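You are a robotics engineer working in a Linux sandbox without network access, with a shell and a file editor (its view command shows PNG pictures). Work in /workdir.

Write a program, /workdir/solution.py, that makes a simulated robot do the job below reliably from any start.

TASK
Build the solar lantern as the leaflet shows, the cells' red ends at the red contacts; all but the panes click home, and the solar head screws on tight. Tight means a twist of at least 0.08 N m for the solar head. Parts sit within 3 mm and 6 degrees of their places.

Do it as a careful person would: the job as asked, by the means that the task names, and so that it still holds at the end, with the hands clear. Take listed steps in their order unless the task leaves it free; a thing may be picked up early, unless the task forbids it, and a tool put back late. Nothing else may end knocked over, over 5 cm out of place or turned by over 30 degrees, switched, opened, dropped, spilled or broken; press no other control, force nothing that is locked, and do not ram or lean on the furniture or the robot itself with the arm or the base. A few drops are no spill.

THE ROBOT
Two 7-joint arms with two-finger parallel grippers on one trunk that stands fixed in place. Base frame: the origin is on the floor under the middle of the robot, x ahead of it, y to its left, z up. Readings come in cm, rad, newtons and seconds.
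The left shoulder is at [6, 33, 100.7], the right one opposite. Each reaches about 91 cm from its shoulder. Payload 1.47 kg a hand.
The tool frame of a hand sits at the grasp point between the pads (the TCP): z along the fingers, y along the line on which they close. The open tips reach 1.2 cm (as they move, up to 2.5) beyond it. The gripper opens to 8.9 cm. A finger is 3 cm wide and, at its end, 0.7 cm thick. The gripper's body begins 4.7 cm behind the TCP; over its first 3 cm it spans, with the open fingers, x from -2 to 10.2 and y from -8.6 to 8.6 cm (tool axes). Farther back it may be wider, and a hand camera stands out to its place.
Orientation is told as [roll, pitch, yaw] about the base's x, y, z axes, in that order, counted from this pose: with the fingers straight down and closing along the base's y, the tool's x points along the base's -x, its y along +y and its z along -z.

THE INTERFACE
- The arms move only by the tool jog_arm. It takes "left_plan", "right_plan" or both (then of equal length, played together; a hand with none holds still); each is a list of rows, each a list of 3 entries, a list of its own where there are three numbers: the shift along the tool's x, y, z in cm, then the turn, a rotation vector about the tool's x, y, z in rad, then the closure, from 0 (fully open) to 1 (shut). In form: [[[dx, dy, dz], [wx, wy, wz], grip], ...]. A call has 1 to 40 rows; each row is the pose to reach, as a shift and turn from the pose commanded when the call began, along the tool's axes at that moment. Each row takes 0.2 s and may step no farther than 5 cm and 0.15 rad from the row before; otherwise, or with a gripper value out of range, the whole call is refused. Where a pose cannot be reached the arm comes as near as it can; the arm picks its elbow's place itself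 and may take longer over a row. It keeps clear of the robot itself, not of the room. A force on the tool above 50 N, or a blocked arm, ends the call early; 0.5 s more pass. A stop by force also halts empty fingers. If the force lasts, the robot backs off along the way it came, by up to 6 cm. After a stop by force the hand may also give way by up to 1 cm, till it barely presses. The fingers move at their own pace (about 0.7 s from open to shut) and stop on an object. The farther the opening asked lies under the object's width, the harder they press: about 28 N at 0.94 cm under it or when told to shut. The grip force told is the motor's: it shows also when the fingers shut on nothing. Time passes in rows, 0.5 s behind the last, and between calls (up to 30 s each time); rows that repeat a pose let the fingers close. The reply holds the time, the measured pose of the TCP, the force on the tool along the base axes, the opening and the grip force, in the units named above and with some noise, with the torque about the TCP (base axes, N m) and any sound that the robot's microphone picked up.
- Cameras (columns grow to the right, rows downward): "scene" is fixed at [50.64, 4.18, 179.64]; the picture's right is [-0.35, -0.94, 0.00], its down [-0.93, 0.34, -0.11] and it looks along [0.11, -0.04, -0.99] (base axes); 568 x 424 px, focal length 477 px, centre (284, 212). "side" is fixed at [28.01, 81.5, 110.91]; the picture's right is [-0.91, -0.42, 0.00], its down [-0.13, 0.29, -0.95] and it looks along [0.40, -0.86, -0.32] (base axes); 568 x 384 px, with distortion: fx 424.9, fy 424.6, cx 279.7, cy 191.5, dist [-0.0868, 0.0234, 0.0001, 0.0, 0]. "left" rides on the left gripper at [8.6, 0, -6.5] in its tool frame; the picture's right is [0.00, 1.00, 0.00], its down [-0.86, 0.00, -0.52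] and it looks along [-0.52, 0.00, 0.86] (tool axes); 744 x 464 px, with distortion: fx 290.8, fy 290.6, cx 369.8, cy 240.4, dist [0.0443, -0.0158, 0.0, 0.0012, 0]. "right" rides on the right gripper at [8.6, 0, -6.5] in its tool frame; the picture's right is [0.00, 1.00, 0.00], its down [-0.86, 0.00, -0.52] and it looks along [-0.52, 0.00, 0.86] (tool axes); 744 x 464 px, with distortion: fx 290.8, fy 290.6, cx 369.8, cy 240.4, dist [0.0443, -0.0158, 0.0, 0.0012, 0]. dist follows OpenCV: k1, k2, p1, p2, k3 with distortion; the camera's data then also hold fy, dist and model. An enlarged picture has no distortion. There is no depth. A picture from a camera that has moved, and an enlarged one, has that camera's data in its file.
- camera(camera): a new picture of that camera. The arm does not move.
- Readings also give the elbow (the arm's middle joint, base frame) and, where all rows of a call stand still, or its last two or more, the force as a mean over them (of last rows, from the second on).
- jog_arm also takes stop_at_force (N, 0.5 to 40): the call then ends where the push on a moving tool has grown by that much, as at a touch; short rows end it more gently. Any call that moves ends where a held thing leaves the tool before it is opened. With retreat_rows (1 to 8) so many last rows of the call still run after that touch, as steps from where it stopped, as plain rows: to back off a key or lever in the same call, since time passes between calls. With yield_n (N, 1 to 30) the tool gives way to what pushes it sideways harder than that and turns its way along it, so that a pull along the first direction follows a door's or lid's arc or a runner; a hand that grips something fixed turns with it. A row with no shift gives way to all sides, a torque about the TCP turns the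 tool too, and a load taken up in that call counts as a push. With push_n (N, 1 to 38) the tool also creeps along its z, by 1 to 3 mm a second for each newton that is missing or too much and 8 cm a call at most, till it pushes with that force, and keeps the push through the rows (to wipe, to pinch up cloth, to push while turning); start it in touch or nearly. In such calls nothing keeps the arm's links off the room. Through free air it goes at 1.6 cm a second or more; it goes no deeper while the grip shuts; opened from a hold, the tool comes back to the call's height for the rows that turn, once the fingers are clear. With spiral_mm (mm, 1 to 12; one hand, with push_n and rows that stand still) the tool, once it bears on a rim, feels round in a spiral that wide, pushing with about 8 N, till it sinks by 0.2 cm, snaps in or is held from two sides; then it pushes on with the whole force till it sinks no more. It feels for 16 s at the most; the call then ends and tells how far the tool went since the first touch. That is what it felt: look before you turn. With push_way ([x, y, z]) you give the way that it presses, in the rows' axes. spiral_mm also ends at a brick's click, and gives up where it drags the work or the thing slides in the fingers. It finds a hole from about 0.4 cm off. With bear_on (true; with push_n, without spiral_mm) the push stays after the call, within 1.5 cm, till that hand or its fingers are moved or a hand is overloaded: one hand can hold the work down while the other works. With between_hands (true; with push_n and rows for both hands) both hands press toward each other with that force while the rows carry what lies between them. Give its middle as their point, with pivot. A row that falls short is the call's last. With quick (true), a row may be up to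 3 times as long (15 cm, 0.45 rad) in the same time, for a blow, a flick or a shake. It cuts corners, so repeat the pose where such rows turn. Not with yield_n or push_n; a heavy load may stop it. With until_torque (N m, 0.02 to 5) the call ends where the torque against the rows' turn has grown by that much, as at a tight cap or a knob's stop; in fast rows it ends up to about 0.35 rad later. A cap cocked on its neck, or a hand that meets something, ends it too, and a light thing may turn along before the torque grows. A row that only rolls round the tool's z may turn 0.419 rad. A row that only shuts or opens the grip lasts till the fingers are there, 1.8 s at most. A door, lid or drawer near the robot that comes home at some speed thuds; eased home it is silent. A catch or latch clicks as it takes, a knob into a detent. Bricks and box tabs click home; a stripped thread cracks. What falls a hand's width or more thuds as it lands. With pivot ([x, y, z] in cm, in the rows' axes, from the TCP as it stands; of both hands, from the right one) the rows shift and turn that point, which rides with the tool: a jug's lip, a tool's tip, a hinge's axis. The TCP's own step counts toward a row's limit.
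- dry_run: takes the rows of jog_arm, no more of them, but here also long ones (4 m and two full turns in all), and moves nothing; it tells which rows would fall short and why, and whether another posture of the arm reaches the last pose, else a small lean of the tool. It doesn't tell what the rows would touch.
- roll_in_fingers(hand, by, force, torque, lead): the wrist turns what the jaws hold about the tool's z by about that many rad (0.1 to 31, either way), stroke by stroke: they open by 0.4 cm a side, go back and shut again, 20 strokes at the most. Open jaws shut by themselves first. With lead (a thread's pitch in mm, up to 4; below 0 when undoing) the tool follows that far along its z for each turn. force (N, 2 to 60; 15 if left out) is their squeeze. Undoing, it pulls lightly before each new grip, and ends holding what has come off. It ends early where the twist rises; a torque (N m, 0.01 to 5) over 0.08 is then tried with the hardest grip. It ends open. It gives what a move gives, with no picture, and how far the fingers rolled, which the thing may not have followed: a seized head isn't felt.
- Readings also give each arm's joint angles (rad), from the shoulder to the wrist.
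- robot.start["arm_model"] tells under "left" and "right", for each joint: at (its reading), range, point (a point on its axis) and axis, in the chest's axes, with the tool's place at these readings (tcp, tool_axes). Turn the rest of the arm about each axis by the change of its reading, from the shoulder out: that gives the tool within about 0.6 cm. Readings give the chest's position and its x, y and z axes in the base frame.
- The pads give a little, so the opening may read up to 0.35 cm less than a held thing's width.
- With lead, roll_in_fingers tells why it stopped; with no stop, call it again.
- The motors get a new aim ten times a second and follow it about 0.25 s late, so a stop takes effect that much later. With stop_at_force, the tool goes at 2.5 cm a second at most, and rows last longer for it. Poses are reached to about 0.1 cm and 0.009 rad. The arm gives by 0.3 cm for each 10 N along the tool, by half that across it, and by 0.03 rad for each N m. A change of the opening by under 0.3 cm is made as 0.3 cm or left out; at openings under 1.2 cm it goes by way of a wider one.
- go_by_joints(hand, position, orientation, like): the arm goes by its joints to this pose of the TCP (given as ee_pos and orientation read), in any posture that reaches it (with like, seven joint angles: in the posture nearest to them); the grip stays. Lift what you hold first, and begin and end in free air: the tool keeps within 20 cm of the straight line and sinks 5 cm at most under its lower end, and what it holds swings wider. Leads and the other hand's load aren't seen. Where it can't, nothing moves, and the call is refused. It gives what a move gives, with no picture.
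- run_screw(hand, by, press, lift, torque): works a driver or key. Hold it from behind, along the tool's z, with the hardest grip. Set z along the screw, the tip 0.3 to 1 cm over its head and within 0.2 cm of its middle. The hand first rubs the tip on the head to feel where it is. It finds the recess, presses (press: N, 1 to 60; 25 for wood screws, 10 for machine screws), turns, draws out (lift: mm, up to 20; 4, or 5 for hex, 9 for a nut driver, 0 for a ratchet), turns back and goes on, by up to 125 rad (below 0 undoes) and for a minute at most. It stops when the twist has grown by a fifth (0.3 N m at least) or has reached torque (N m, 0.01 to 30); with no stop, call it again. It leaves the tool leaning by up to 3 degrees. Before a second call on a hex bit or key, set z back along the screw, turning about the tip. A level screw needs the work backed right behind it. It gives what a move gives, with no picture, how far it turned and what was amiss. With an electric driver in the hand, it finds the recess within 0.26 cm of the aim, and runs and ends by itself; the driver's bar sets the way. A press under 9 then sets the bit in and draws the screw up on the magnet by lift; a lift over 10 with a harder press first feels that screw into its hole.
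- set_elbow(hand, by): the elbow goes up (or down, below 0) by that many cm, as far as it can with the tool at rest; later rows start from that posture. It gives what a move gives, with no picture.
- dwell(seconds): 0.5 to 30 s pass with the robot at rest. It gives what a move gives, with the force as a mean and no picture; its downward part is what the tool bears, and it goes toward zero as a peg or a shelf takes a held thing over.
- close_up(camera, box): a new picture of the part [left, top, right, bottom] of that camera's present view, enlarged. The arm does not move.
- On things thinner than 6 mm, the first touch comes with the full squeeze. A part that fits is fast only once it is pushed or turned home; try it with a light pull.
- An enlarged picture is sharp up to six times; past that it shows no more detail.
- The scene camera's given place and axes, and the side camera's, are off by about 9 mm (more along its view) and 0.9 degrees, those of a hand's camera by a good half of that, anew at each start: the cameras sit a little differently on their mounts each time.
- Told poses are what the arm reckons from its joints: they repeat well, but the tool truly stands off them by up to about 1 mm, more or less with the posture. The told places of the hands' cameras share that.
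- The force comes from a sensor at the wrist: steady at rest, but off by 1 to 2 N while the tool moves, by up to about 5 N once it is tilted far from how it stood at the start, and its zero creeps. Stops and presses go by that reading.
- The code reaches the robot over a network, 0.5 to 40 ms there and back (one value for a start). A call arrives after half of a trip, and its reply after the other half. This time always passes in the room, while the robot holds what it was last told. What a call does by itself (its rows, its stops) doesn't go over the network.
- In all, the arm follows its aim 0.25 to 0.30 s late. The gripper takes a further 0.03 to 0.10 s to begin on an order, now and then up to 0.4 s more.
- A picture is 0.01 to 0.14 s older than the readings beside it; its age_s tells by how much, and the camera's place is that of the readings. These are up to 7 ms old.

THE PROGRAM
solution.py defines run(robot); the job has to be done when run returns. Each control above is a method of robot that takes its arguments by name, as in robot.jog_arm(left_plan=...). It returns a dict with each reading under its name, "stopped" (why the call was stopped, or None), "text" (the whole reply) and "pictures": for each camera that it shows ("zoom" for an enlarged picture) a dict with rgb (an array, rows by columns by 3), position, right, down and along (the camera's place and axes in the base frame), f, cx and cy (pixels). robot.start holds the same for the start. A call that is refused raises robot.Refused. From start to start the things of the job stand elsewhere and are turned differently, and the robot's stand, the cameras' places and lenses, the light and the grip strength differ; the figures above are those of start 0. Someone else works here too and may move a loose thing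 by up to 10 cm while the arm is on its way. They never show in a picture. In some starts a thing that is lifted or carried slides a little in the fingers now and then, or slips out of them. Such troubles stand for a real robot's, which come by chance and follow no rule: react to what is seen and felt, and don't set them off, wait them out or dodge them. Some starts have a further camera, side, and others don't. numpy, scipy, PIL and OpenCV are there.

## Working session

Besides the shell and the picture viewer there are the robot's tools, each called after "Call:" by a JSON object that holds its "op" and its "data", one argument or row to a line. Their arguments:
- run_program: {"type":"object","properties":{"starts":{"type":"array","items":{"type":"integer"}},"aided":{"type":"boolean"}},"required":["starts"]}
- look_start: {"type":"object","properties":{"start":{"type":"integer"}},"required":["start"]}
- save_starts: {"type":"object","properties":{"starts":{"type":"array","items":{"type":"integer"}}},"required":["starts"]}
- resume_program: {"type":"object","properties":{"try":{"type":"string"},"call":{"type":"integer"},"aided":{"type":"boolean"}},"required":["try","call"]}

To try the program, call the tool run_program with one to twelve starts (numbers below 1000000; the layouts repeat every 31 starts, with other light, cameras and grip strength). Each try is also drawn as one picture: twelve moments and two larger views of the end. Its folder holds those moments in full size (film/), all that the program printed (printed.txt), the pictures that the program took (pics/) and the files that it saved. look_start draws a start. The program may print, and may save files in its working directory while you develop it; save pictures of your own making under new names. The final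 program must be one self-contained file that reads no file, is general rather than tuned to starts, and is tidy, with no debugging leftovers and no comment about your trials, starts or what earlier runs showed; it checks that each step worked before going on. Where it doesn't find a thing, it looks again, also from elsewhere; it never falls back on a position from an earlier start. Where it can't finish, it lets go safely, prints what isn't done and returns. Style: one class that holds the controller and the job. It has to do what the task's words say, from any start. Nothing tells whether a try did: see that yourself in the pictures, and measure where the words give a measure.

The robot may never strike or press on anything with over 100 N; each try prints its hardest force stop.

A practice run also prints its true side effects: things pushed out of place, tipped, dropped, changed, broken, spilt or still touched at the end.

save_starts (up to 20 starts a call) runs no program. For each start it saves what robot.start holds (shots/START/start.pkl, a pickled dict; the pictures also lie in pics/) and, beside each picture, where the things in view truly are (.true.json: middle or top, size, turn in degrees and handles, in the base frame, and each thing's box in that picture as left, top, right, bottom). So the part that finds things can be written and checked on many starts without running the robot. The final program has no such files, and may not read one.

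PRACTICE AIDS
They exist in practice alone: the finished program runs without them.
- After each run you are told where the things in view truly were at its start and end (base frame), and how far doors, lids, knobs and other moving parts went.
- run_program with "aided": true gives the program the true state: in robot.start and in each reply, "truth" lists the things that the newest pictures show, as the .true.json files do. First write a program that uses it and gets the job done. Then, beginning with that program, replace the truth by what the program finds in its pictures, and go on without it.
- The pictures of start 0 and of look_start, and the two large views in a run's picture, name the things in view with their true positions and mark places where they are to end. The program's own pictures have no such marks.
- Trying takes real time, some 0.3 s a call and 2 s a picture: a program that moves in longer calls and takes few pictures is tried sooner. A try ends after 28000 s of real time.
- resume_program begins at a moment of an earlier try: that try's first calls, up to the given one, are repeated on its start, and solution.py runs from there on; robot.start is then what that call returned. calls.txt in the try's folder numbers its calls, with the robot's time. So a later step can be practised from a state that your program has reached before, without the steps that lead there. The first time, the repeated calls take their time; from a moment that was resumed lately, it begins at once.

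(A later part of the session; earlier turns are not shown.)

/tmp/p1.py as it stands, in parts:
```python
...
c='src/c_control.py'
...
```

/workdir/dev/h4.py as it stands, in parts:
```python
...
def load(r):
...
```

```bash
cd /workdir && cat src/b_search.py; ./lg.sh 48 0 | head -80; ls runs/048_start0; cat dev/cs.py dev/s3.py dev/s4.py dev/s5.py
```

```text
# ------------------------------------------------------------------ finding things by their colours

COLOURS = ('dark', 'white', 'warm', 'red', 'green', 'blue')


def ramp(values, low, high):
    return np.clip((values - low) / (high - low), 0, 1)


def sample(view, layers, points):
    """The layers' values at points in the base frame, and whether the picture shows these points."""
    columns, rows = np.moveaxis(np.rint(project(view, points)[0]).astype(int), -1, 0)
    height, width = view.open.shape
    shown = (columns >= 0) & (columns < width) & (rows >= 0) & (rows < height)
    columns, rows = columns * shown, rows * shown
    return layers[rows, columns], shown & view.open[rows, columns]


def colour_layers(view, table):
    """How much each pixel has of each of the COLOURS, measured against the grey of the table round it."""
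    red, green, blue = np.moveaxis(np.log(view.image + 4), 2, 0)
    tints = np.dstack([(red + green + blue) / 3, red - blue, green - (red + blue) / 2])
    values, shown = sample(view, tints, np.mgrid[45:75, -45:50, 0:1].reshape(3, -1).T + (0, 0, table))
    level, warm, green = np.moveaxis(tints - np.median(values[shown] if shown.sum() > 100 else tints.reshape(-1, 3), axis=0), 2, 0)
    grey = 1 - ramp(np.abs(warm) + np.abs(green), 0.2, 0.4)
    plain = np.where((np.abs(level) < 0.35) & (grey > 0.9), level, 0)[::8, ::8]
    level = level - cv2.resize(ndimage.median_filter(plain, 21), level.shape[::-1])
    return np.dstack([ramp(-level, 0.2, 0.55) * grey, ramp(level, -0.05, 0.35) * grey, ramp(warm, 0.2, 0.5), ramp(warm / 2 - green, 0.25, 0.6),
                      ramp(green - np.abs(warm) / 2, 0.1, 0.4), ramp(-warm, 0.08, 0.28)]).astype(np.float32)


def masked(view, things, margin):
    """The view without what lies within margin pixels of the things: pairs of a convex solid's corners and its pose."""
    mask = np.ones(view.image.shape[:2], np.uint8)
    for corners, pose in things:
        pixels, depth = project(view, carry(pose, corners))
        if depth.min() > 0.5 or margin:
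            cv2.fillConvexPoly(mask, cv2.convexHull(pixels.round().astype(np.int32)), 0)
    return SimpleNamespace(**{**vars(view), 'open': view.open & (ndimage.minimum_filter(mask, 2 * margin + 1) > 0)})


def make_view(picture, hand, told, mount_error, opening, table):
    """A picture with its camera's pose, its colours, and what the fingers hide of it."""
    tool, fingers = told @ inverse(MOUNT), finger_solids(opening, 0.08)
    image = cv2.GaussianBlur(picture['rgb'].astype(np.float32), (0, 0), 0.7)
    view = SimpleNamespace(hand=hand, told=told, pose=told @ mount_error, focal=picture['f'], centre=np.array([picture['cx'], picture['cy']]),
                           image=image, open=np.ones(image.shape[:2], bool), blockers=[([planes_of(solid) for solid in fingers], tool)])
    view = masked(view, [(solid, tool) for solid in fingers], 4)
    view.colours = colour_layers(view, table)
    return view


def resting(kind, rest):
    """The pose of a thing that lies so on z = 0, its middle over the origin."""
    corners = carry(rest, kind.model.corners)
    low, high = corners.min(0), corners.max(0)
    return shift(*-(low + high)[:2] / 2, -low[2]) @ rest


def probes(kind, lie):
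    """Points on a thing that lies so, with the weights of the colours expected there.

    They come in fours: one for each of its two colours, and two beside it, where its main colour should have ended.
    """
    corners = carry(lie, kind.model.corners)
    pitch, floor = max(np.ptp(corners, axis=0).max() / 45, 0.15), corners[:, 2].min()
    low, high = corners.min(0) - (3, 3, 0), corners.max(0) + (3, 3, 0)
    grid = np.stack(np.meshgrid(*(np.arange(a + pitch / 2, b, pitch) for a, b in zip(low, high)), indexing='ij'), -1)
    full = inside(kind.model.solids, carry(inverse(lie), grid.reshape(-1, 3)), pitch / 4).reshape(grid.shape[:3])
    covered = full.any(2)
    distance, nearest = ndimage.distance_transform_edt(~covered, return_indices=True)
    height = np.where(full, grid[..., 2] - floor, 0).max(2)[tuple(nearest)]
    top = np.dstack([grid[:, :, 0, :2], floor + np.where(covered, height, height / 2)])
    beyond = distance - np.clip(0.4 * height / pitch, 2.5, 1.6 / pitch + 1)
    names = np.where(covered, kind.colour, np.where((beyond > 0) & (beyond < 2), 'other', 'any')).astype(object)
    for colour, planes in kind.marks:
        names[covered & inside([planes], carry(inverse(lie), top.reshape(-1, 3))).reshape(covered.shape)] = colour
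    colours = sorted(set(names.ravel()) - {'any', 'other'})
    four = colours + [kind.colour] * (2 - len(colours)) + ['other'] * 2
    random = np.random.default_rng(0)
    points = np.stack([random.choice(top[names == name], 24) for name in four], 1).reshape(-1, 3)
    weights = [np.equal(COLOURS, kind.colour if name == 'other' else name) for name in four]
    return points, np.tile(weights, (24, 1)).astype(np.float32)


def likeness(views, points, weights):
    """For each point: how much it has of the colours, weighted, as a mean over the pictures that show it."""
    total, count = 0.0, 0
    for view in views:
        values, shown = sample(view, view.colours, points)
        total, count = total + (values * weights).sum(-1) * shown, count + shown
    return total / np.maximum(count, 1)


def resemblance(views, trials, points, weights):
    """How like a thing the pictures are at each trial (x, y, yaw) of its probes: 1 at best."""
    scores = []
    for batch in np.array_split(trials, 1 + len(trials) * len(points) // 50000):
        flat = (batch[:, :1] + 1j * batch[:, 1:2]) + np.exp(1j * batch[:, 2:]) * (points[:, 0] + 1j * points[:, 1])
        values = likeness(views, np.dstack([flat.real, flat.imag, np.broadcast_to(points[:, 2], flat.shape)]), weights)
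        fours = values.reshape(len(batch), len(points) // 4, 4).mean(1)
        scores.append(np.sort(fours[:, :2]) @ (0.7, 0.3) - fours[:, 2:].mean(1))
    return np.concatenate(scores)


def likely_poses(views, kind, lie, region, taken, count=4):
    """The poses in a region (two corners), outside the boxes taken, at which the colours are most like the thing's; with their scores."""
    points, weights = probes(kind, lie)
    width, length = np.sort(np.ptp(carry(lie, kind.model.corners), axis=0)[:2])
    pitch = float(np.clip(width / 7, 0.5, 1.0))
    period = 2 * PI / (kind.turns or 12) if abs(lie[2, 2]) > 0.9 else 2 * PI
    spots = np.mgrid[region[0][0]:region[1][0]:pitch, region[0][1]:region[1][1]:pitch].reshape(2, -1).T
    spots = spots[distance_from(taken, spots) > 0]
    yaws = np.arange(0, period, min(2 * pitch / length, 0.3))
    trials = np.c_[np.repeat(spots, len(yaws), axis=0), np.tile(yaws, len(spots))]
    for many in (4, 12, 32, 96):
        scores = resemblance(views, trials, points[:many], weights[:many])
        best = np.argsort(-scores)[:max(len(trials) // 6, 2000)]
        trials, scores = trials[best], scores[best]
    found = []
    while len(trials) and len(found) < count and scores[0] > max(0.15, found[0][0] / 2 if found else 0):
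        found.append((float(scores[0]), shift(*trials[0, :2]) @ turn(z=trials[0, 2]) @ lie))
        apart = np.linalg.norm(trials[:, :2] - trials[0, :2], axis=1) > max(width / 2, 2.0)
        trials, scores = trials[apart], scores[apart]
    return found


def over_table(view, front, room):
    """The view without what is seen against the floor, against the room's boxes or against the shadows at their feet."""
    height, width = view.open.shape
    spots = on_level(view, np.mgrid[:width:4, :height:4].T.reshape(-1, 2), front[2, 3])
    mask = ((distance_from(room, spots[:, :2]) > 2) & (carry(inverse(front), spots)[:, 0] > 0.5)).reshape(math.ceil(height / 4), -1)
    return SimpleNamespace(**{**vars(view), 'open': view.open & mask.repeat(4, 0).repeat(4, 1)[:height, :width]})


def colour_grid(views, colour, others, points):
    """How well the pictures agree that the points have a colour which none of the other things explains; -1 within these."""
    alike = [(piece, other.pose) for other in others if other.kind.colour == colour for piece in other.kind.model.pieces]
    total, count = 0.0, 0
    for view in views:
        values, shown = sample(masked(view, alike, 1), view.colours[..., COLOURS.index(colour)], points)
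        total, count = total + values * shown, count + shown
    grid = (total / np.maximum(count, 2.3)) ** 2
    for other in others:
        near = (np.abs(carry(inverse(other.pose @ other.kind.box), points[grid > 0.1])) < 1).all(1)
        cells = tuple(np.argwhere(grid > 0.1)[near].T)
        grid[cells] = np.where(inside(other.kind.model.solids, carry(inverse(other.pose), points[cells])), -1, grid[cells])
    return grid


def body_probes(kind, random):
    """Points in a thing with their colours, and points round it."""
    model = kind.model
    low, high = model.corners.min(0) - 1.3, model.corners.max(0) + 1.3
    points, hull = random.uniform(low, high, (60000, 3)), [planes_of(model.corners)]
    around = points[inside(hull, points, 1.3) & ~inside(hull, points, 0.7)]
    within = points[inside(model.solids, points, -0.1)]
    reach = np.linalg.norm(within - (low + high) / 2, axis=1) ** 2
    within = random.choice(within, 96, p=reach / reach.sum())
    colours = np.full(len(within), kind.colour, object)
    for colour, planes in kind.marks:
        colours[inside([planes], within)] = colour
    return within, colours, random.choice(around, 96)


def tumbled_poses(views, kind, others, middle):
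    """The poses, turned any way, round a point on the table in which a thing best fills the space that has its colours.

    With them comes a function that tells how well it does so in a given pose.
    """
    random, pitch, shape = np.random.default_rng(0), 0.4, (110, 110, 66)
    corner = middle - pitch * np.array([55, 55, 2])
    cells = corner + pitch * np.moveaxis(np.indices(shape, np.float32), 0, -1)
    within, colours, around = body_probes(kind, random)
    names, layer = np.unique([*colours, kind.colour], return_inverse=True)
    sharp = np.array([colour_grid(views, name, others, cells) for name in names])
    sharp[..., :2] = -1
    soft = ndimage.gaussian_filter(np.where(sharp < 0, sharp, ndimage.maximum_filter(sharp, (1, 3, 3, 3))), (0, 1, 1, 1))
    centre = within.mean(0)

    def score(grids, rotations, places, many):
        points = np.r_[within[:many], around[:many // 2]] - centre
        index = np.clip(np.rint((points @ rotations.transpose(0, 2, 1) + places[:, None] - corner) / pitch).astype(int), 0, np.array(shape) - 1)
        values = grids[(np.r_[layer[:many], [layer[-1]] * (many // 2)], *np.moveaxis(index, 2, 0))]
        return values[:, :many].mean(1) - 0.5 * np.maximum(values[:, many:], 0).mean(1)

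    turns = Rotation.random(200000, random_state=0)
    turns = turns[turns.apply((0, 0, 1))[:, 2] > (0.5 if kind in (COVER, ROOF) else -0.5)][:48000]
    rotations, weights = turns.as_matrix(), np.maximum(sharp[layer[-1]], 1e-3).ravel() ** 3
    places = random.choice(cells.reshape(-1, 3), len(turns), p=weights / weights.sum()) - turns.apply(random.choice(within, len(turns)) - centre)
    scores = score(soft, rotations, places, 24)
    for grids, keep, many, size in ((soft, 1200, 32, 1.0), (soft, 500, 48, 0.6), (sharp, 250, 96, 0.3), (sharp, 120, 96, 0.15)):
        best = np.argsort(-scores)[:keep]
        rotations, places = rotations[best], places[best]
        scores = score(grids, rotations, places, many)
        for _ in range(50):
            twist = random.normal(0, size / np.linalg.norm(within - centre, axis=1).mean(), (keep, 3))
            trial = Rotation.from_rotvec(twist).as_matrix() @ rotations, places + random.normal(0, size / 2, (keep, 3))
            trial_scores = score(grids, *trial, many)
            better = trial_scores > scores
            rotations[better], places[better], scores[better] = trial[0][better], trial[1][better], trial_scores[better]
    found = []
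    for k in np.argsort(-scores):
        pose = shift(*places[k] - rotations[k] @ centre)
        pose[:3, :3] = rotations[k]
        outline = spatial.KDTree(carry(pose, kind.model.edges[:, :3]))
        if len(found) < 8 and all(outline.query(carry(other, kind.model.edges[::7, :3]))[0].mean() > 0.25 for other in found):
            found.append(pose)
    sharp = np.maximum(sharp, 0)
    return found, lambda pose: float(score(sharp, pose[None, :3, :3], carry(pose, [centre]), 96)[0])


def straight_edge(views, frame, reach, length):
    """The frame moved along its x, by reach at most, and turned a little, onto an edge that is darker on its -x side."""
    offsets, slopes, along = np.meshgrid(np.arange(0, reach, 0.3), np.linspace(-0.1, 0.1, 11), np.linspace(-length, length, 30) / 2,
                                         indexing='ij')
    total, count = 0.0, 0
    for view in views:
        logs = np.log(view.image.mean(2) + 4)
        (outer, first), (inner, second) = (
            sample(view, logs, carry(frame, np.stack([offsets + slopes * along + side, along, 0 * along], -1))) for side in (-0.5, 0.5))
        total, count = total + (inner - outer) * (first & second), count + (first & second)
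    contrast = np.clip(total / np.maximum(count, 1), -0.1, 0.3).mean(2)
    best = np.unravel_index((ndimage.gaussian_filter(contrast, 1) * (1 - 3 * np.abs(slopes[..., 0]))).argmax(), contrast.shape)
    return frame @ shift(offsets[best][0]) @ turn(z=-slopes[best][0])


def leaflet_foot(views, table):
    """The middle of the leaflet's lower edge, x pointing away from the robot: blank paper with two dark pictures rises behind it."""
    blank = np.array([-19.5, -17.5, -15.5, -5, -3, 3, 4.5, 16, 18, 19.5])
    marks = ([(1.2, y, 2.1, 'white', 1) for y in blank] + [(2.5, y, 4.3, 'white', 1) for y in blank] +
             [(x, y, 0, 'white', -1) for x in (-1, -2.5) for y in blank] +
             [(x, side * y, x * 1.73, 'dark', 1) for x in (1.4, 2.6) for y in (8.8, 11.8) for side in (1, -1)])
    poses = [shift(x, y, table) @ turn(z=yaw) for x in np.arange(60, 106) for y in range(-26, 27, 2) for yaw in np.arange(-0.4, 0.41, 0.05)]
    points = np.array([(*mark[:3], 1) for mark in marks]) @ np.array(poses).transpose(0, 2, 1)
    weights = np.array([np.equal(COLOURS, colour) * sign for *_, colour, sign in marks])
    return poses[likeness(views, points[..., :3], weights).sum(1).argmax()]


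def room_layout(views, table):
    """A frame on the table's front edge, x pointing inland, and boxes round what the arms keep away from.

    These are the wall along the table's right edge, the leaflet, which leans back, and the table's far left corner,
    where things lie that are no part of the job.
    """
    front = straight_edge(views, shift(22, 5, table), 38, 70)
    right = straight_edge([view for view in views if view.hand == 'right'], shift(65, -68, table) @ turn(z=PI / 2), 28, 35)
    wall = carry(inverse(front), right[:3, 3])[1]
    return front, [right @ cuboid((-20, -0.9), (-80, 80), (-70, 90)),
                   leaflet_foot(views, table) @ shift(-1.5) @ turn(y=PI / 6) @ cuboid((0, 6), (-22.5, 22.5), (0, 32)),
                   front @ cuboid((27, 90), (wall + 102, wall + 200), (0, 7.9))]


def toward_panel(views, pose):
    """The head's pose, turned over if its other face is more like the blue panel than the one that should be."""
    weights = 1.0 * np.equal(COLOURS, 'blue') - np.equal(COLOURS, 'warm')

    def blueness(head):
        facing = [view for view in views if unit(carry(inverse(head), view.pose[:3, 3]))[2] > 0.25]
        return np.mean(likeness(facing, carry(head, lathe([(0.5, 2.2), (1.2, 2.2)], 8)), weights))

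    turned = pose @ shift(z=2.2) @ turn(x=PI)
    return turned if blueness(turned) > blueness(pose) + 0.2 else pose


def toward_contacts(view, pose):
    """The base's pose, turned by quarters till its x points to the red contacts."""
    contacts = [(x, side * y, 2.8) for x in (2.7, 3.0, 3.3) for y in (1.1, 1.4, 1.8, 2.1) for side in (1, -1)]
    weights = np.tile(np.equal(COLOURS, 'red'), (len(contacts), 1))
    return max((pose @ turn(z=k * PI / 2) for k in range(4)), key=lambda turned: likeness([view], carry(turned, contacts), weights).sum())
STEP 0 survey 
zoomtext 1.01 times; it has an f, cx and cy of its own
zoomtext 1.01 times; it has an f, cx and cy of its own
zoomtext 1.01 times; it has an f, cx and cy of its own
zoomtext 1.01 times; it has an f, cx and cy of its own
SURVEY 74.21 [-0.2  -0.08 -0.   -0.74 -0.6   0.23] [ 0.05  0.52  0.43 -0.17  0.32 -0.27] [('base', array([78.89, -4.75])), ('roof', array([75.62, 34.93])), ('pane rack', array([ 68.77, -29.01])), ('po
STEP 33 feel_table 
STEP 39 prepare_site 
PICK battery cover left call 39 [64.28  8.88 73.99] -> [59.   14.   73.97] cost 0.86
PICK base right call 57 [78.96 -4.76 73.97] -> [58.   -1.   73.97] cost 2.31
STEP 76 fit_part cell
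PICK cell left call 76 [72.71 21.34 75.17] -> [59.68 -0.97 76.36] cost 1.59
  align cell [-0.03 -0.02 -0.15  0.    0.   -0.  ]
  align cell [-0.03 -0.06 -0.05 -0.    0.01  0.  ]
  touch cell [ 0.03 -0.    0.47]
  press 20 [59.85 -1.12 78.38] heard: snap
STEP 98 fit_part cell
PICK cell left call 98 [68.76 20.82 75.17] -> [56.79 -1.15 76.33] cost 1.38
  align cell [ 0.02 -0.04  0.14  0.   -0.    0.  ]
  align cell [-0.    0.    0.05  0.   -0.    0.  ]
  touch cell [-0.02 -0.02  1.07]
  spiral cell [0.   0.02 0.08]
  press 20 [56.88 -1.01 78.37] heard: snap
STEP 120 fit_part battery cover
PICK battery cover left call 120 [58.95 14.02 74.09] -> [58.25 -0.97 77.32] cost 1.54
  align battery cover [-0.02  0.12  0.01  0.01 -0.   -0.  ]
  align battery cover [ 0.03 -0.01 -0.02  0.01  0.   -0.  ]
  touch battery cover [-0.01 -0.03  0.18]
  press 20 [58.29 -1.12 80.45] heard: snap
STEP 140 fit_part candle
PICK candle right call 140 [ 76.43 -20.28  75.67] -> [61.    9.45 75.67] cost 29.06
PICK candle left call 159 [61.17  9.5  75.76] -> [58.28 -1.09 77.6 ] cost 8.94
  MISHAP 294.2 the candle is not where it was
  seek candle [61.17  9.5  75.76]
  seek found [55.34  7.51 75.66] [ 0.99  0.14 -0.  ]  ('electric candle', array([55.4,  7.5, 75.7]))
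  MISHAP 309.9 the candle lies so that it cannot be taken to its place
  MISHAP 334.5 the candle lies so that it cannot be taken to its place
  MISHAP 356.5 the candle lies so that it cannot be taken to its place
  MISHAP 379.2 the candle lies so that it cannot be taken to its place
  MISHAP FAILED
STEP 198 fit_part post
PICK post right call 198 [ 55.39 -11.72  74.57] -> [62.94 -5.65 76.04] cost 1.01
  align post [-0.18  0.17  0.07  0.01  0.   -0.01]
  align post [-0.04 -0.   -0.04  0.   -0.    0.  ]
  touch post [-0.   -0.04  0.08]
  press 20 [63.04 -5.51 87.88] heard: snap
STEP 216 fit_part post
PICK post right call 216 [ 55.54 -16.52  74.57] -> [62.71  3.72 76.02] cost 1.08
  MISHAP INJECT ('post', 1) 0.85 [59.89  2.02 98.34] call 228
  MISHAP 439.4 dropped
  seek post [59.88  1.93 73.97]
  seek found [71.78 -3.25 74.76] [0.17 0.98 0.  ]  ('corner post', array([71.8, -3.2, 74.8]))
PICK post left call 237 [70.74 -9.21 74.76] -> [62.71  3.72 76.02] cost 9.33
  align post [-0.04 -0.1   0.1  -0.01 -0.    0.01]
  align post [ 0.09 -0.06  0.06 -0.01 -0.    0.  ]
  align post [-0.08  0.09 -0.05  0.    0.01 -0.01]
  align post [-0.05 -0.05  0.03  0.   -0.    0.  ]
  touch post [-0.01  0.04  1.6 ]
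  align post [ 0.    0.03  0.08  0.   -0.    0.  ]
  touch post [-0.    0.03  1.62]
  spiral post [0.15 0.07 0.1 ]
  press 20 [62.96  6.   87.44] heard: snap
STEP 265 fit_part post
PICK post right call 265 [ 55.7  -21.32  74.57] -> [53.77 -5.62 75.91] cost 1.04
  align post [-0.01  0.06 -0.05  0.01  0.   -0.  ]
  touch post [-0.02  0.05  0.15]
  press 20 [53.83 -5.58 87.92] heard: snap
STEP 282 fit_part post
PICK post right call 282 [ 55.85 -26.11  74.57] -> [53.61  3.56 76.  ] cost 0.89
  align post [0.06 0.06 0.   0.01 0.   0.  ]
  align post [-0.02 -0.02 -0.01 -0.   -0.    0.  ]
  touch post [0.02 0.04 0.11]
  press 20 [53.77  3.63 87.95] heard: snap
STEP 302 fit_part pane
PICK pane right call 302 [ 68.97 -22.41  74.47] -> [62.87 -0.89 77.54] cost 1.07
  MISHAP INJECT ('pane', 0) 0.98 [ 62.83  -1.01 103.78] call 314
  MISHAP 604.4 dropped
  seek pane [62.81 -0.88 74.  ]
  MISHAP 719.1 the pane is not to be seen
  seek pane [62.81 -0.88 74.  ]
calls.txt
cases.pkl
film
film.png
fits.pkl
log.txt
pics
printed.txt
solution.py
states.pkl
views.pkl
world.pkl
"""cs.py RUN_START:case ... : runs recognise (and the planner) again on saved cases"""
import sys; ARGS=sys.argv[1:]; sys.argv=['x']
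exec(open('/workdir/dev/t1.py').read().split("\nif __name__")[0])
import os
def restore(f,S):
    S=dict(S); T=S.pop('things'); vars(f).update(S)
    f.things=[Thing(K[k],p,None,st_,seat=se,aim=a) for k,p,h,st_,se,a in T]
    for t,r in zip(f.things,T): t.home=None if r[2] is None else f.things[r[2]]
    f.base=f.things[0]
    for h in HANDS: f.q[h]=f.posture(h,PARK[h])
def overlay(view,model,pose):
    im=cv2.resize(np.clip(255*(view.rgb[...,::-1]/255.)**.7,0,255).astype(np.uint8),None,fx=2,fy=2,interpolation=cv2.INTER_CUBIC)
    e=seen_edges(view,model,pose,view.blockers)
    if len(e):
        for (u,v),m in zip(project(view,carry(pose,e[:,:3]))[0],edge_errors(view,e,pose,0.02)[1]): cv2.circle(im,(int((u*2+.5)*16),int((v*2+.5)*16)),12,(0,255,0) if m>.3 else (0,0,255),-1,cv2.LINE_AA,4)
    return im
ims=[]
for a in ARGS:
    r,ks=a.split(':'); d=glob.glob(f'/workdir/runs/{int(r.split("_")[0]):03d}_start{r.split("_")[1]}')[0]; C=pickle.load(open(d+'/cases.pkl','rb'))
    for k in map(int,ks.split(',')):
        c=C[k]; f=F(st); restore(f,c['state']); t=f.things[c['thing']]; N=[]; f.note=lambda *a: N.append(a)
        V=[over_table(v,f.front,f.room) for v in load_views(d,c['ids'],f.table)]
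        t0=time.time(); ok=f.recognise(V,t,c['point']); mid=(t.pose@t.kind.box)[:3,3]
        tr=sorted([o for o in c['truth'] or [] if t.kind.name.split()[-1] in o['name'].split()[-1]],key=lambda o:np.linalg.norm(o['centre'][:2]-c['point']))
        print(r,k,t.kind.name,ok,mid,t.pose[:3,2],'askew'*t.askew,[(o['centre'],o['tilt']) for o in tr[:2]],f'{time.time()-t0:.0f}s')
        if os.environ.get('V'):
            for n in sorted([n for n in N if 'any' in n[0]],key=lambda n:-n[-1]-n[-2])[:int(os.environ['V'])]: print('     ',*[np.round(x,2) if not isinstance(x,str) else x for x in n[2:]])
        if os.environ.get('P') and ok:
            seats=[s for kd,ss in STEPS if kd is t.kind for s in ss if not any(np.linalg.norm((s-o.seat)[:2,3])<1 for o in f.lantern() if o.kind is kd)]
            seat=max(seats,key=lambda s:(f.base.pose@s)[0,3]); t0=time.time(); keep=t.pose
            for o in f.things:
                if o.kind is t.kind and o is not t and o.seat is None: o.kind=SimpleNamespace(**vars(o.kind))
            try: f.fit_part(t.kind,seats); print('     plan',f.log,f'{time.time()-t0:.0f}s')
            except Mishap as m: print('     NOPLAN',f.log,str(m)[-30:],f'{time.time()-t0:.0f}s')
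            t.pose=keep
        for v in V[:3]+V[:3-len(V)]*(len(V)<3):
            im=overlay(v,t.kind.model,t.pose); c_=np.clip(project(v,mid if ok else np.r_[c['point'],78])[0]*2,150,np.array(im.shape[1::-1])-150).astype(int); ims.append(im[c_[1]-150:c_[1]+150,c_[0]-150:c_[0]+150].copy())
cv2.imwrite('/workdir/view/m.png',np.vstack([np.hstack((ims+[ims[0]*0]*6)[k:k+6]) for k in range(0,len(ims),6)]))
import sys; A=sys.argv[1:]; sys.argv=['x']
exec(open('/workdir/dev/cs.py').read().split("def overlay")[0])
d='/workdir/runs/047_start212'; c=pickle.load(open(d+'/cases.pkl','rb'))[-1]
f=F(st); restore(f,c['state']); t=f.things[c['thing']]
V=[over_table(v,f.front,f.room) for v in load_views(d,c['ids'],f.table)]
f.recognise(V,t,c['point']); print(t.pose, f.in_lantern(t,t.pose))
print(carry(inverse(f.base.pose)@t.pose@t.kind.box,CUBE))
def report():
    for g,h in grips(PANE,t.pose,f.table):
        T=t.pose@g
        for hand in ['right']:
            B=T@hand_boxes(8.88)
            print(h.point,round(lean(T),2),'low',round(bounds(B)[0][:,2].min(),2),[(o.kind.name,round(c_,2)) for o in f.others([t]) if (c_:=clearance(B,o.pose[None]@o.kind.box))<0.3], f.strain(hand,T,4,8.88,f.obstacles(hand,[t])))
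seats=STEPS[4][1]; free=[f.seats(PANE,s) for s in sorted(seats,key=lambda s:-(f.base.pose@s)[0,3])]
for poses in free:
    p=f.plan(t,t.pose,poses,True); print(poses[0][:3,3],p and p.cost)
print('aside',f.detour(t) and f.detour(t).target[:3,3])
for g,h in grips(PANE,t.pose,f.table):
    T=t.pose@g; print(h.point,[f.strain('right',T,r,8.88,f.obstacles('right',[t])) for r in (4,13.2)],[f.strain('left',T,r,8.88,f.obstacles('left',[t])) for r in (4,13.2)])
    for poses in free:
        print('    ',[[round(f.strain(hand,shift(z=4)@P@g,9.2,8.8,f.obstacles(hand,[t])),1) for P in poses if lean(P@g)<1.66] for hand in HANDS])
_bear = X.bear
def bear(s, hand, angles):
    key = (s.load.kind.name, sum(t.kind is s.load.kind for t in s.lantern()))
    if key not in s.drops or not s.inserting: return _bear(s, hand, angles)
    s.drops.remove(key); u = s.rng.uniform(0.05, 1)
    start = s.reading(hand, 'joint angles')
    offset = six_of(inverse(s.arm(hand, start)[0]) @ s.tool(hand))
    way = lambda shares: [s.arm(hand, start + (angles - start) * share)[0] @ step(offset * (1 - share)) for share in shares]
    samples = way(np.linspace(0, 1, 11))
    shares = eased(10 * max(rows_for(six_of(inverse(a) @ b), CARRYING_PACE) for a, b in zip(samples, samples[1:])))
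    k = int(u * len(shares)); shares = np.r_[shares, 1, 1, 1, 1][:k + 4]
    if len(shares) > 36:
        s.jog(hand, [six_of(inverse(s.tool(hand)) @ p) for p in way(shares[:-12][:40])]); shares = shares[len(shares[:-12][:40]):]
    rows = [[list(map(float, six[:3])), list(map(float, six[3:])), 1.0 if i < len(shares) - 4 else 1 - (s.load.hold.width + 1.0) / WIDEST]
            for i, six in enumerate(six_of(inverse(s.tool(hand)) @ p) for p in way(shares))]
    s.call('jog_arm', **{f'{hand}_plan': rows}); s.fingers(hand, 0)
    log('  MISHAP INJECT', key, round(u, 2), s.tool(hand)[:3, 3], 'call', s.n)
    raise Mishap('dropped')
X.bear = bear
X.inserting = False
_insert = X.insert
def insert(s, plan):
    s.inserting = True
    try: _insert(s, plan)
    finally: s.inserting = False
    log('  MISHAP none: in', plan.thing.kind.name) if s.pending() else None
X.insert = insert
X.pending = lambda s: False
def job(s):
    s.rng = np.random.default_rng(int(abs(s.robot.start['left_ee_pos'][0]) * 1000) + SEED)
    s.drops = []
    s.persist(s.survey); s.persist(s.feel_table); s.persist(s.prepare_site)
    s.drops = [(k, int(n)) for k, count, many in DROPS for n in s.rng.permutation(count)[:many]]
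    for kind, seats in STEPS:
        for seat in seats:
            try: s.persist(s.fit_part, kind, seats)
            except Mishap as m:
                print('FAILED', kind.name, m); log('  MISHAP FAILED'); s.lost = None; s.dump()
                if s.load: s.withdraw()
                if kind in (POST, ROOF, COVER, PANE): return
                break
    s.withdraw(); print('done')
SEED = 1; ATTEMPTS = 5
DROPS = [('post', 4, 1), ('pane', 4, 3), ('roof', 1, 1), ('solar head', 1, 1)]
```

View /workdir/runs/048_start0/film.png

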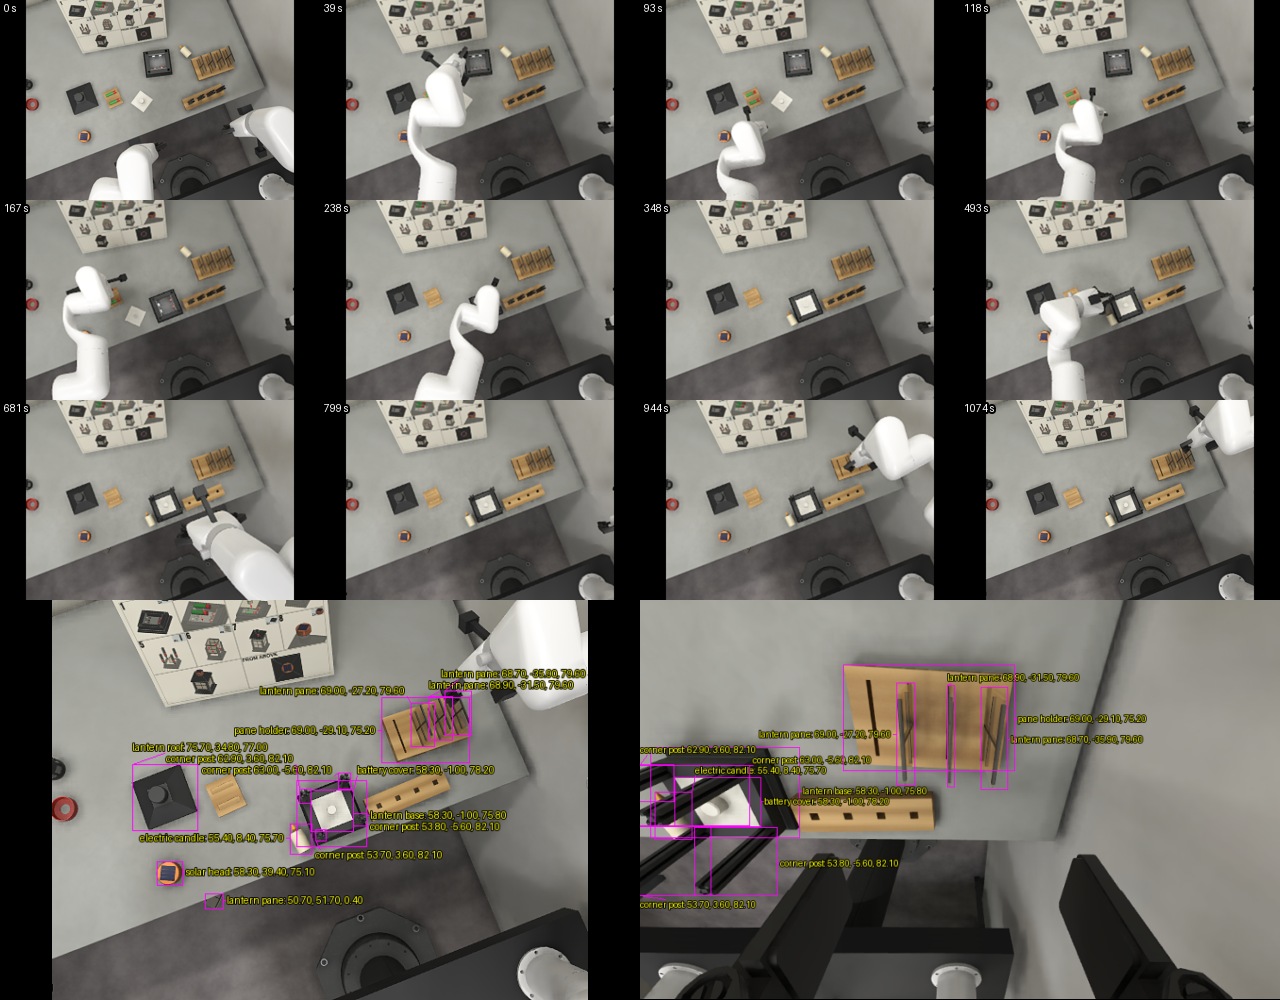

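```bash
cd /workdir && sed -n 308,325p runs/048_start0/calls.txt | cut -c1-260; echo; grep -n INJECT runs/048_start29/log.txt; sed -n 278,290p runs/048_start29/calls.txt | cut -c1-260; cat dev/xlib.py | head -120
```

```text
308 591.5 s jog_arm
309 593.6 s jog_arm
310 594.8 s jog_arm
311 596.1 s jog_arm
312 598.5 s jog_arm
313 603.2 s jog_arm
314 604.4 s jog_arm
315 604.4 s close_up
316 608.4 s go_by_joints
317 609.9 s jog_arm
318 610.0 s close_up
319 615.0 s go_by_joints
320 615.0 s close_up
321 617.9 s go_by_joints
322 617.9 s close_up
323 626.4 s go_by_joints
324 628.2 s go_by_joints
325 629.5 s jog_arm

319:  MISHAP INJECT ('post', 2) 0.32 [ 61.74 -15.89  93.49] call 225
425:  MISHAP INJECT ('pane', 0) 0.12 [ 72.58 -15.96 103.74] call 282
278 493.1 s jog_arm
279 494.5 s jog_arm
280 496.9 s jog_arm
281 498.6 s jog_arm
282 499.8 s jog_arm
283 499.8 s close_up
284 503.1 s go_by_joints
285 504.6 s jog_arm
286 504.6 s close_up
287 509.6 s go_by_joints
288 509.6 s close_up
289 512.5 s go_by_joints
290 512.5 s close_up

import pickle, time, traceback, io
np.set_printoptions(precision=2, suppress=True, linewidth=220)
LOG = io.StringIO()
def log(*a): print(*[round(float(x), 2) if isinstance(x, (float, np.floating)) else x for x in a], file=LOG)
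_refit = refit
def refit(views, model, pose, frame, spread, blockers=()):
    p, q = _refit(views, model, pose, frame, spread, blockers)
    if X.who:
        log('      fit', X.who, [v.n for v in views], six_of(inverse(frame) @ p @ inverse(pose) @ frame), q)
        for v in views: FITS.append((v.n, X.who, p, q))
    return p, q
FITS = []
STATES = {}
CASES = []
import copy
KINDS = {k.name: k for k in (BASE, CELL, COVER, CANDLE, POST, PANE, ROOF, HEAD, REST, HOLDER, RACK)}
class X(LanternBuilder):
    who = None
    def __init__(s, robot):
        super().__init__(robot); s.truth = robot.start.get('truth'); s.views = []; s.n = 0
    def call(s, control, **a):
        s.n += 1
        r = super().call(control, **a)
        if r.get('truth'): s.truth = r['truth']
        if control != 'close_up':
            h = a.get('hand') or ('left' if 'left_plan' in a else 'right')
            extra = [l.replace('the force on the tool changed by as much as was asked; the commanded pose now lies on the row\'s line, as far along as the tool got','touch')[:300] for l in r['text'].splitlines() if not l.startswith(('clock', 'left_', 'right_', 'chest', 'left joints', 'right joints'))]
            log('   ', s.n, f"{r['clock']:.0f}s", control[:4], h[0], np.array(r[h + '_ee_pos']), 'F', np.array(r[h + '_ft_force']).round(1), 'w', r[h + '_grip_width'], 'g', r[h + '_grasp_force'], 'j3', r[h + '_joint angles'][2], {k: v for k, v in a.items() if 'plan' not in k and k not in ('position', 'like', 'orientation', 'hand', 'push_way')} or '', extra or '')
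        else: s.rgb = r['pictures']['zoom']['rgb']; s.n < 12 and log('zoomtext', r['text'][:200].replace('\n', '|'))
        return r
    def look(s, hand, pts=None, margin=1.):
        v = super().look(hand, pts, margin); v.n = len(s.views)
        s.views.append(dict(tag=f'c{s.n}', hand=hand, told=v.told, pose=v.pose, focal=v.focal, centre=v.centre, jpg=cv2.imencode('.jpg', s.rgb, [1, 96])[1], opening=s.opening(hand), truth=s.truth, things=s.world()['things']))
        return v
    def note(s, *a): log(' ', *a)
    def world(s): return dict(room=s.room, front=s.front, things=[(t.kind.name, t.pose, next((k for k, o in enumerate(s.things) if o is t.home and t.stowed), None)) for t in s.things])
    def fit(s, view, thing, *a, **k): X.who = thing.kind.name; return super().fit(view, thing, *a, **k)
    def find(s, *a, **k): X.who = None; return super().find(*a, **k)
    def seek(s, t):
        log('  seek', t.kind.name, t.pose[:3, 3]); super().seek(t); c = (t.pose @ t.kind.box)[:3, 3]
        near = min(s.truth or [], key=lambda o: np.linalg.norm(c - o['centre']), default=None)
        log('  seek found', c, t.pose[:3, 2], 'stowed' * t.stowed, near and (near['name'], np.array(near['centre'])))
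    def recognise(s, views, t, point):
        X.who = None; CASES.append(dict(ids=[v.n for v in views], thing=s.things.index(t), point=point, state=s.state(), truth=s.truth)); return super().recognise(views, t, point)
    def confirm_load(s, *a, **k): X.who = s.load.kind.name; return super().confirm_load(*a, **k)
    def survey(s):
        super().survey(); pickle.dump(s.world(), open('world.pkl', 'wb'))
        log('SURVEY', s.table, *[six_of(e) * [1, 1, 1, 100, 100, 100] for e in s.mount_error.values()], [(t.kind.name, t.pose[:2, 3]) for t in s.things if not t.stowed])
    def pick(s, plan):
        log('PICK', plan.thing.kind.name, plan.hand, 'call', s.n, plan.thing.pose[:3, 3], '->', plan.target[:3, 3], 'cost', plan.cost); return super().pick(plan)
    def persist(s, action, *a):
        STATES[s.n] = s.state(); log('STEP', s.n, action.__name__, a[0].name if a else ''); return super().persist(action, *a)
    def state(s):
        ix = lambda t: None if t is None else s.things.index(t)
        return copy.deepcopy(dict(things=[(t.kind.name, t.pose, ix(t.home), t.stowed, t.seat, t.aim) for t in s.things], **{k: getattr(s, k) for k in ('closure', 'mount_error', 'pad_offsets', 'table', 'front', 'room', 'unknown', 'active', 'sights')}))
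    def restore(s, run, n):
        S = dict(pickle.load(open(f'/workdir/runs/{run}/states.pkl', 'rb'))[n]); T = S.pop('things'); vars(s).update(S)
        s.things = [Thing(KINDS[k], p, None, st, seat=se, aim=a) for k, p, h, st, se, a in T]
        for t, r in zip(s.things, T): t.home = None if r[2] is None else s.things[r[2]]
        s.base = s.things[0]; s.n = n
        import json
        s.robot.start['pictures'] = {h: dict(json.load(open(f'/workdir/runs/{run}/pics/000_{h}.json')), rgb=np.zeros((464, 744, 3))) for h in HANDS}
    def dump(s):
        pickle.dump(STATES, open('states.pkl', 'wb')); pickle.dump(CASES, open('cases.pkl', 'wb'))
        pickle.dump(s.views, open('views.pkl', 'wb')); pickle.dump(FITS, open('fits.pkl', 'wb')); open('log.txt', 'w').write(LOG.getvalue())
def run(robot):
    s = X(robot)
    try: job(s)
    except Exception as e: log(traceback.format_exc()); print('EXC', repr(e)[:150])
    finally: s.dump()
```

```bash
cd /workdir && nproc && cat dev/t1.py | head -60; cat dev/fake.py | head -60; python3 - <<'E'
import glob,pickle,os
from types import SimpleNamespace
n=0
for d in sorted(glob.glob('runs/*')):
    if os.path.exists(d+'/cases.pkl'):
        C=pickle.load(open(d+'/cases.pkl','rb'))
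        if C: print(d[5:], [c['state']['things'][c['thing']][0][:6] for c in C]); n+=len(C)
print(n)
E
```

```text
2
import sys; args=sys.argv[1:]; sys.argv=['x']
exec(open('/workdir/dev/fake.py').read().split("if __name__")[0])
st=pickle.load(open('/workdir/shots/0/start.pkl','rb'))
def load_views(d,ids,table):
    D=pickle.load(open(d+'/views.pkl','rb')); V=[]
    for i in ids:
        v=D[i]; p=dict(rgb=cv2.imdecode(v['jpg'],1),f=v['focal'],cx=v['centre'][0],cy=v['centre'][1])
        V.append(make_view(p,v['hand'],v['told'],inverse(v['told'])@v['pose'],v['opening'],table)); V[-1].rgb=p['rgb']; V[-1].things=v['things']
    return V
if __name__=='__main__':
  for run,ids,name,p in [('026_start25',[173,174,175],'pane',(59.4,-10)),('026_start4',[245,251,252],'post',(54,-34.8))]:
    d='/workdir/runs/'+run; f=F(st); f.note=lambda *a: print(*[np.round(x,2) if not isinstance(x,str) else x for x in a])
    W=pickle.load(open(d+'/world.pkl','rb')); V=load_views(d,ids,74.); f.world(dict(W,things=V[0].things))
    for t in f.things:
        if t.kind in (POST,PANE): t.home=[o for o in f.things if o.kind is (HOLDER if t.kind is POST else RACK)][0]
    t=min([t for t in f.things if t.kind.name==name],key=lambda t:np.linalg.norm(t.pose[:2,3]-p)); t.stowed=False
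    V=[over_table(v,[*f.room,f.front@cuboid((-200,0.5),(-200,200),(-1,0))],74) for v in V]
    t0=time.time(); print(f.recognise(V,t,np.array(p)),t.askew,time.time()-t0)
"""kinematic planner test on the true layouts"""
import sys, glob, pickle, time, traceback
sys.path.insert(0,'/workdir/dev')
exec(compile(''.join(open(f).read() for f in sorted(glob.glob('/workdir/src/[a-y]_*.py'))),'all','exec'))
np.set_printoptions(precision=2,suppress=True,linewidth=200)
K={k.name:k for k in (BASE,CELL,COVER,CANDLE,POST,PANE,ROOF,HEAD,REST,HOLDER,RACK)}
class R:
    class Refused(Exception): pass
class F(LanternBuilder):
    def __init__(s,start):
        r=R(); r.start=start; super().__init__(r); s.q={h:np.array(start[h+'_joint angles']) for h in HANDS}; s.w=dict.fromkeys(HANDS,WIDEST); s.log=[]
    def reading(s,h,n): return s.q[h]
    def tool(s,h): return s.arm(h,s.q[h])[0]
    def opening(s,h): return round(s.w[h],2)
    def fingers(s,h,w): s.w[h]=min(w,WIDEST)
    def glide(s,h,g,*a,**k):
        q=s.posture(h,g)
        if q is None: raise Mishap('glide unreachable')
        s.q[h]=q
    def swing(s,h,p,q): s.q[h]=q
    def bear(s,h,q): s.q[h]=q
    def persist(s,a,*r): return a(*r)
    def feel_table(s): pass
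    def withdraw(s):
        for h in HANDS: s.park(h)
    def pick(s,p):
        s.fingers(p.hand,p.hold.width+p.slack); s.travel(p.hand,shift(z=HOVER)@p.thing.pose@p.grip); s.w[p.hand]=p.hold.width
        s.load,p.thing.grip,p.thing.stowed,p.thing.hold=p.thing,inverse(p.grip),False,p.hold
        t=lambda T: math.acos(min(1,-(T@p.grip)[2,2]))
        s.log.append(f"{p.thing.kind.name[-4:]}{p.hand[0].upper()}"+(f"{t(p.thing.pose):.1f}/{t(p.target):.1f}" if t(p.thing.pose)+t(p.target)>.05 else '')+(f"[{p.cost:.1f}]" if p.cost>2.5 else ''))
    def set_down(s,p):
        s.travel(p.hand,shift(z=HOVER)@p.target@p.grip); s.update(p.thing,p.target); s.load=None; s.log[-1]+=f">({p.target[0,3]:.0f},{p.target[1,3]:.0f})"
    def look(s,*a): raise StopIteration
    def insert(s,p):
        s.travel(p.hand,shift(z=p.thing.kind.lead)@p.target@p.grip); s.update(p.thing,shift(z=p.thing.kind.lead)@p.target)
        if p.thing.kind is PANE:
            try: s.side_views(p.thing); s.log.append('noside')
            except StopIteration: pass
        s.glide(p.hand,shift(z=p.hold.drop)@p.target@p.grip); s.let_go(p.hand); p.thing.pose=p.target; p.thing.seat=inverse(s.base.pose)@p.target
    def world(s,D):
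        s.room=D['room']; s.front=D['front']; s.unknown=[]
        for n,p,f in D['things']: s.add(K[n],p)
        for t,(n,p,f) in zip(s.things,D['things']):
            t.home=None if f is None else s.things[f]; t.stowed=f is not None and n!='cell'
            if n=='cell': t.home=[o for o in s.things if o.kind is REST][0]
        s.base=s.things[0]; s.base.seat=np.eye(4)
    def survey(s):
        s.world(s.data)
        for h in HANDS: s.q[h]=s.posture(h,PARK[h])
if __name__=='__main__':
    st=pickle.load(open('/workdir/shots/0/start.pkl','rb'))
    import io
    for n in sys.argv[1:]:
        f=F(st); f.data=pickle.load(open(f'/workdir/dev/worlds/{n}.pkl','rb')); t0=time.time()
        with contextlib.redirect_stdout(io.StringIO()) as o: f.build()
        print(n,f"({f.data['things'][0][1][0,3]:.0f},{f.data['things'][0][1][1,3]:.0f})",*[l for l in f.log if len(l)>5],o.getvalue().strip().replace('The lantern is built.','')[:70],f'{time.time()-t0:.0f}s',flush=True)
030_start100 ['batter', 'candle', 'post', 'pane', 'pane', 'pane', 'pane', 'pane', 'pane', 'pane', 'pane', 'pane', 'pane', 'pane', 'roof', 'solar ']
030_start101 ['cell', 'batter', 'candle', 'candle', 'post']
030_start102 ['cell', 'batter', 'candle', 'candle', 'post']
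030_start103 ['cell', 'batter', 'candle', 'post']
030_start104 ['cell', 'batter', 'candle', 'candle', 'post', 'pane', 'pane', 'pane', 'pane', 'pane', 'pane', 'roof', 'roof', 'roof', 'roof']
030_start105 ['cell', 'batter', 'candle', 'post', 'post', 'pane', 'roof', 'solar ']
031_start111 ['candle']
031_start116 ['solar ', 'solar ', 'solar ', 'solar ', 'solar ']
031_start125 ['solar ', 'solar ']
031_start126 ['pane']
032_start134 ['pane']
032_start137 ['roof']
033_start141 ['candle']
033_start151 ['candle']
033_start152 ['pane']
033_start155 ['pane']
037_start10 ['post', 'post', 'post', 'post', 'post']
037_start16 ['post', 'post', 'post']
037_start22 ['post', 'post', 'post']
037_start27 ['post', 'post', 'post']
037_start29 ['candle', 'post', 'post', 'post', 'post', 'post', 'post', 'post', 'post', 'post', 'post', 'post']
037_start3 ['post', 'post', 'post', 'post']
038_start167 ['candle', 'roof']
038_start168 ['solar ']
038_start169 ['solar ']
038_start171 ['post', 'post', 'post', 'post', 'post']
038_start178 ['post']
039_start186 ['roof']
039_start188 ['batter']
039_start189 ['batter', 'batter']
039_start193 ['pane']
039_start194 ['pane', 'pane']
039_start195 ['pane']
039_start204 ['batter', 'pane']
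041_start205 ['pane', 'roof']
041_start208 ['pane']
045_start1 ['solar ', 'solar ']
045_start2 ['solar ']
045_start3 ['solar ']
045_start4 ['solar ', 'solar ']
045_start5 ['solar ', 'solar ', 'solar ']
045_start6 ['solar ', 'solar ', 'solar ', 'solar ']
046_start10 ['solar ', 'solar ', 'solar ', 'solar ', 'solar ', 'solar ']
046_start2 ['solar ', 'solar ', 'solar ', 'solar ']
046_start4 ['solar ', 'solar ', 'solar ', 'solar ', 'solar ']
046_start7 ['solar ', 'solar ', 'solar ', 'solar ']
046_start8 ['solar ', 'solar ', 'solar ', 'solar ']
046_start9 ['solar ', 'solar ', 'solar ', 'solar ', 'solar ']
047_start212 ['pane']
047_start224 ['batter', 'batter', 'pane', 'pane', 'pane', 'pane', 'pane', 'pane', 'pane', 'pane', 'pane']
047_start227 ['candle']
048_start0 ['candle', 'post', 'pane', 'pane', 'pane', 'pane', 'pane', 'pane', 'pane', 'pane', 'pane', 'pane', 'pane', 'pane', 'pane', 'pane', 'pane', 'pane', 'pane', 'pane', 'pane', 'pane']
048_start12 ['post', 'pane', 'pane']
048_start15 ['post', 'post', 'post', 'post', 'post', 'post', 'post', 'post']
048_start18 ['post', 'post']
048_start21 ['post', 'post', 'post', 'post', 'post', 'post', 'post', 'post', 'post', 'post', 'post', 'post', 'post', 'post', 'post', 'post', 'post', 'post', 'post', 'post']
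048_start26 ['post']
048_start29 ['post', 'pane', 'pane', 'pane', 'pane', 'pane', 'pane', 'pane', 'pane', 'pane', 'pane', 'pane', 'pane', 'pane', 'pane', 'pane']
048_start3 ['post', 'post', 'post', 'post', 'post', 'post', 'post', 'post', 'post', 'post', 'post', 'post', 'post']
048_start6 ['post', 'pane', 'pane', 'pane', 'pane', 'pane', 'pane', 'pane', 'pane', 'pane', 'pane']
048_start9 ['post', 'post']
273
```

```bash
cd /workdir && (P=1 timeout 280 python3 dev/cs.py 48_0:0 48_18:0,1 48_26:0 48_9:0,1 47_212:0 2>&1 | cut -c1-250; cp view/m.png view/m1.png) & cd /workdir; sleep 1; (P=1 timeout 280 python3 dev/cs.py 48_3:0,3,12 48_12:2 48_6:10 38_171:4 2>&1 | cut -c1-250; cp view/m.png view/m2.png); wait
```

```text
48_3 0 post False [57.39 -7.54 80.03] [0. 0. 1.]  [([52.4, -7.9, 78.4], 90), ([60.5, -12.6, 82.1], 0)] 9s
48_3 3 post False [57.39 -7.54 80.03] [0. 0. 1.]  [([52.4, -32.1, 80.6], 0), ([52.9, -36.8, 80.6], 0)] 8s
48_3 12 post True [ 50.62 -33.71  74.78] [ 0.11 -0.99  0.  ]  [([52.4, -32.1, 80.6], 0), ([52.9, -36.8, 80.6], 0)] 7s
     NOPLAN [] t cannot be taken to its place 3s
48_12 2 pane True [ 51.57 -26.44  76.64] [-0.18  0.98  0.05] askew [([51.6, -26.4, 76.8], 88), ([54.8, -23.0, 76.5], 90)] 7s
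     plan ['paneR0.0/1.5[20.9]'] 1s
48_6 10 pane False [ 57.79 -10.41  82.73] [0.   0.01 1.  ]  [([58.6, -11.5, 79.0], 15), ([61.6, -4.9, 82.7], 0)] 8s
38_171 4 post True [ 62.16 -38.24  74.76] [-0.15 -0.99 -0.  ]  [] 7s
     NOPLAN [] t cannot be taken to its place 4s
48_0 0 candle True [55.34  7.51 75.66] [ 0.99  0.14 -0.  ]  [([55.4, 7.5, 75.7], 90)] 5s
     NOPLAN [] t cannot be taken to its place 10s
48_18 0 post True [ 60.09 -14.98  76.96] [0.32 0.87 0.38] askew [([63.7, -9.6, 82.1], 0), ([60.2, -14.5, 76.7], 68)] 9s
     NOPLAN [] t cannot be taken to its place 3s
48_18 1 post True [ 60.25 -14.08  76.05] [-0.33 -0.93 -0.19] askew [([60.2, -14.5, 76.7], 68), ([63.7, -9.6, 82.1], 0)] 10s
     NOPLAN [] t cannot be taken to its place 4s
48_26 0 post True [ 56.52 -38.32  77.13] [ 1.    0.02 -0.01] askew [([56.5, -38.3, 77.2], 90), ([62.4, -8.6, 82.1], 0)] 7s
     plan ['postR0.1/0.0[35.7]>(42,-18)', 'postR0.8/0.8[8.5]'] 2s
48_9 0 post False [ 55.67 -14.42  79.99] [-0.01  0.02  1.  ]  [([60.2, -21.7, 77.2], 90), ([58.6, -4.4, 82.1], 0)] 7s
48_9 1 post True [ 60.29 -21.45  77.17] [ 1.   -0.05  0.01] askew [([60.2, -21.7, 77.2], 90), ([49.4, -4.6, 82.1], 0)] 7s
     plan ['postR0.2/0.1[45.9]>(66,8)', 'postL0.8/0.8[11.3]'] 2s
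47_212 0 pane True [ 58.91 -15.19  75.8 ] [ 0.37 -0.88 -0.28] askew [] 6s
     plan ['paneR0.3/1.6[21.9]'] 1s
```

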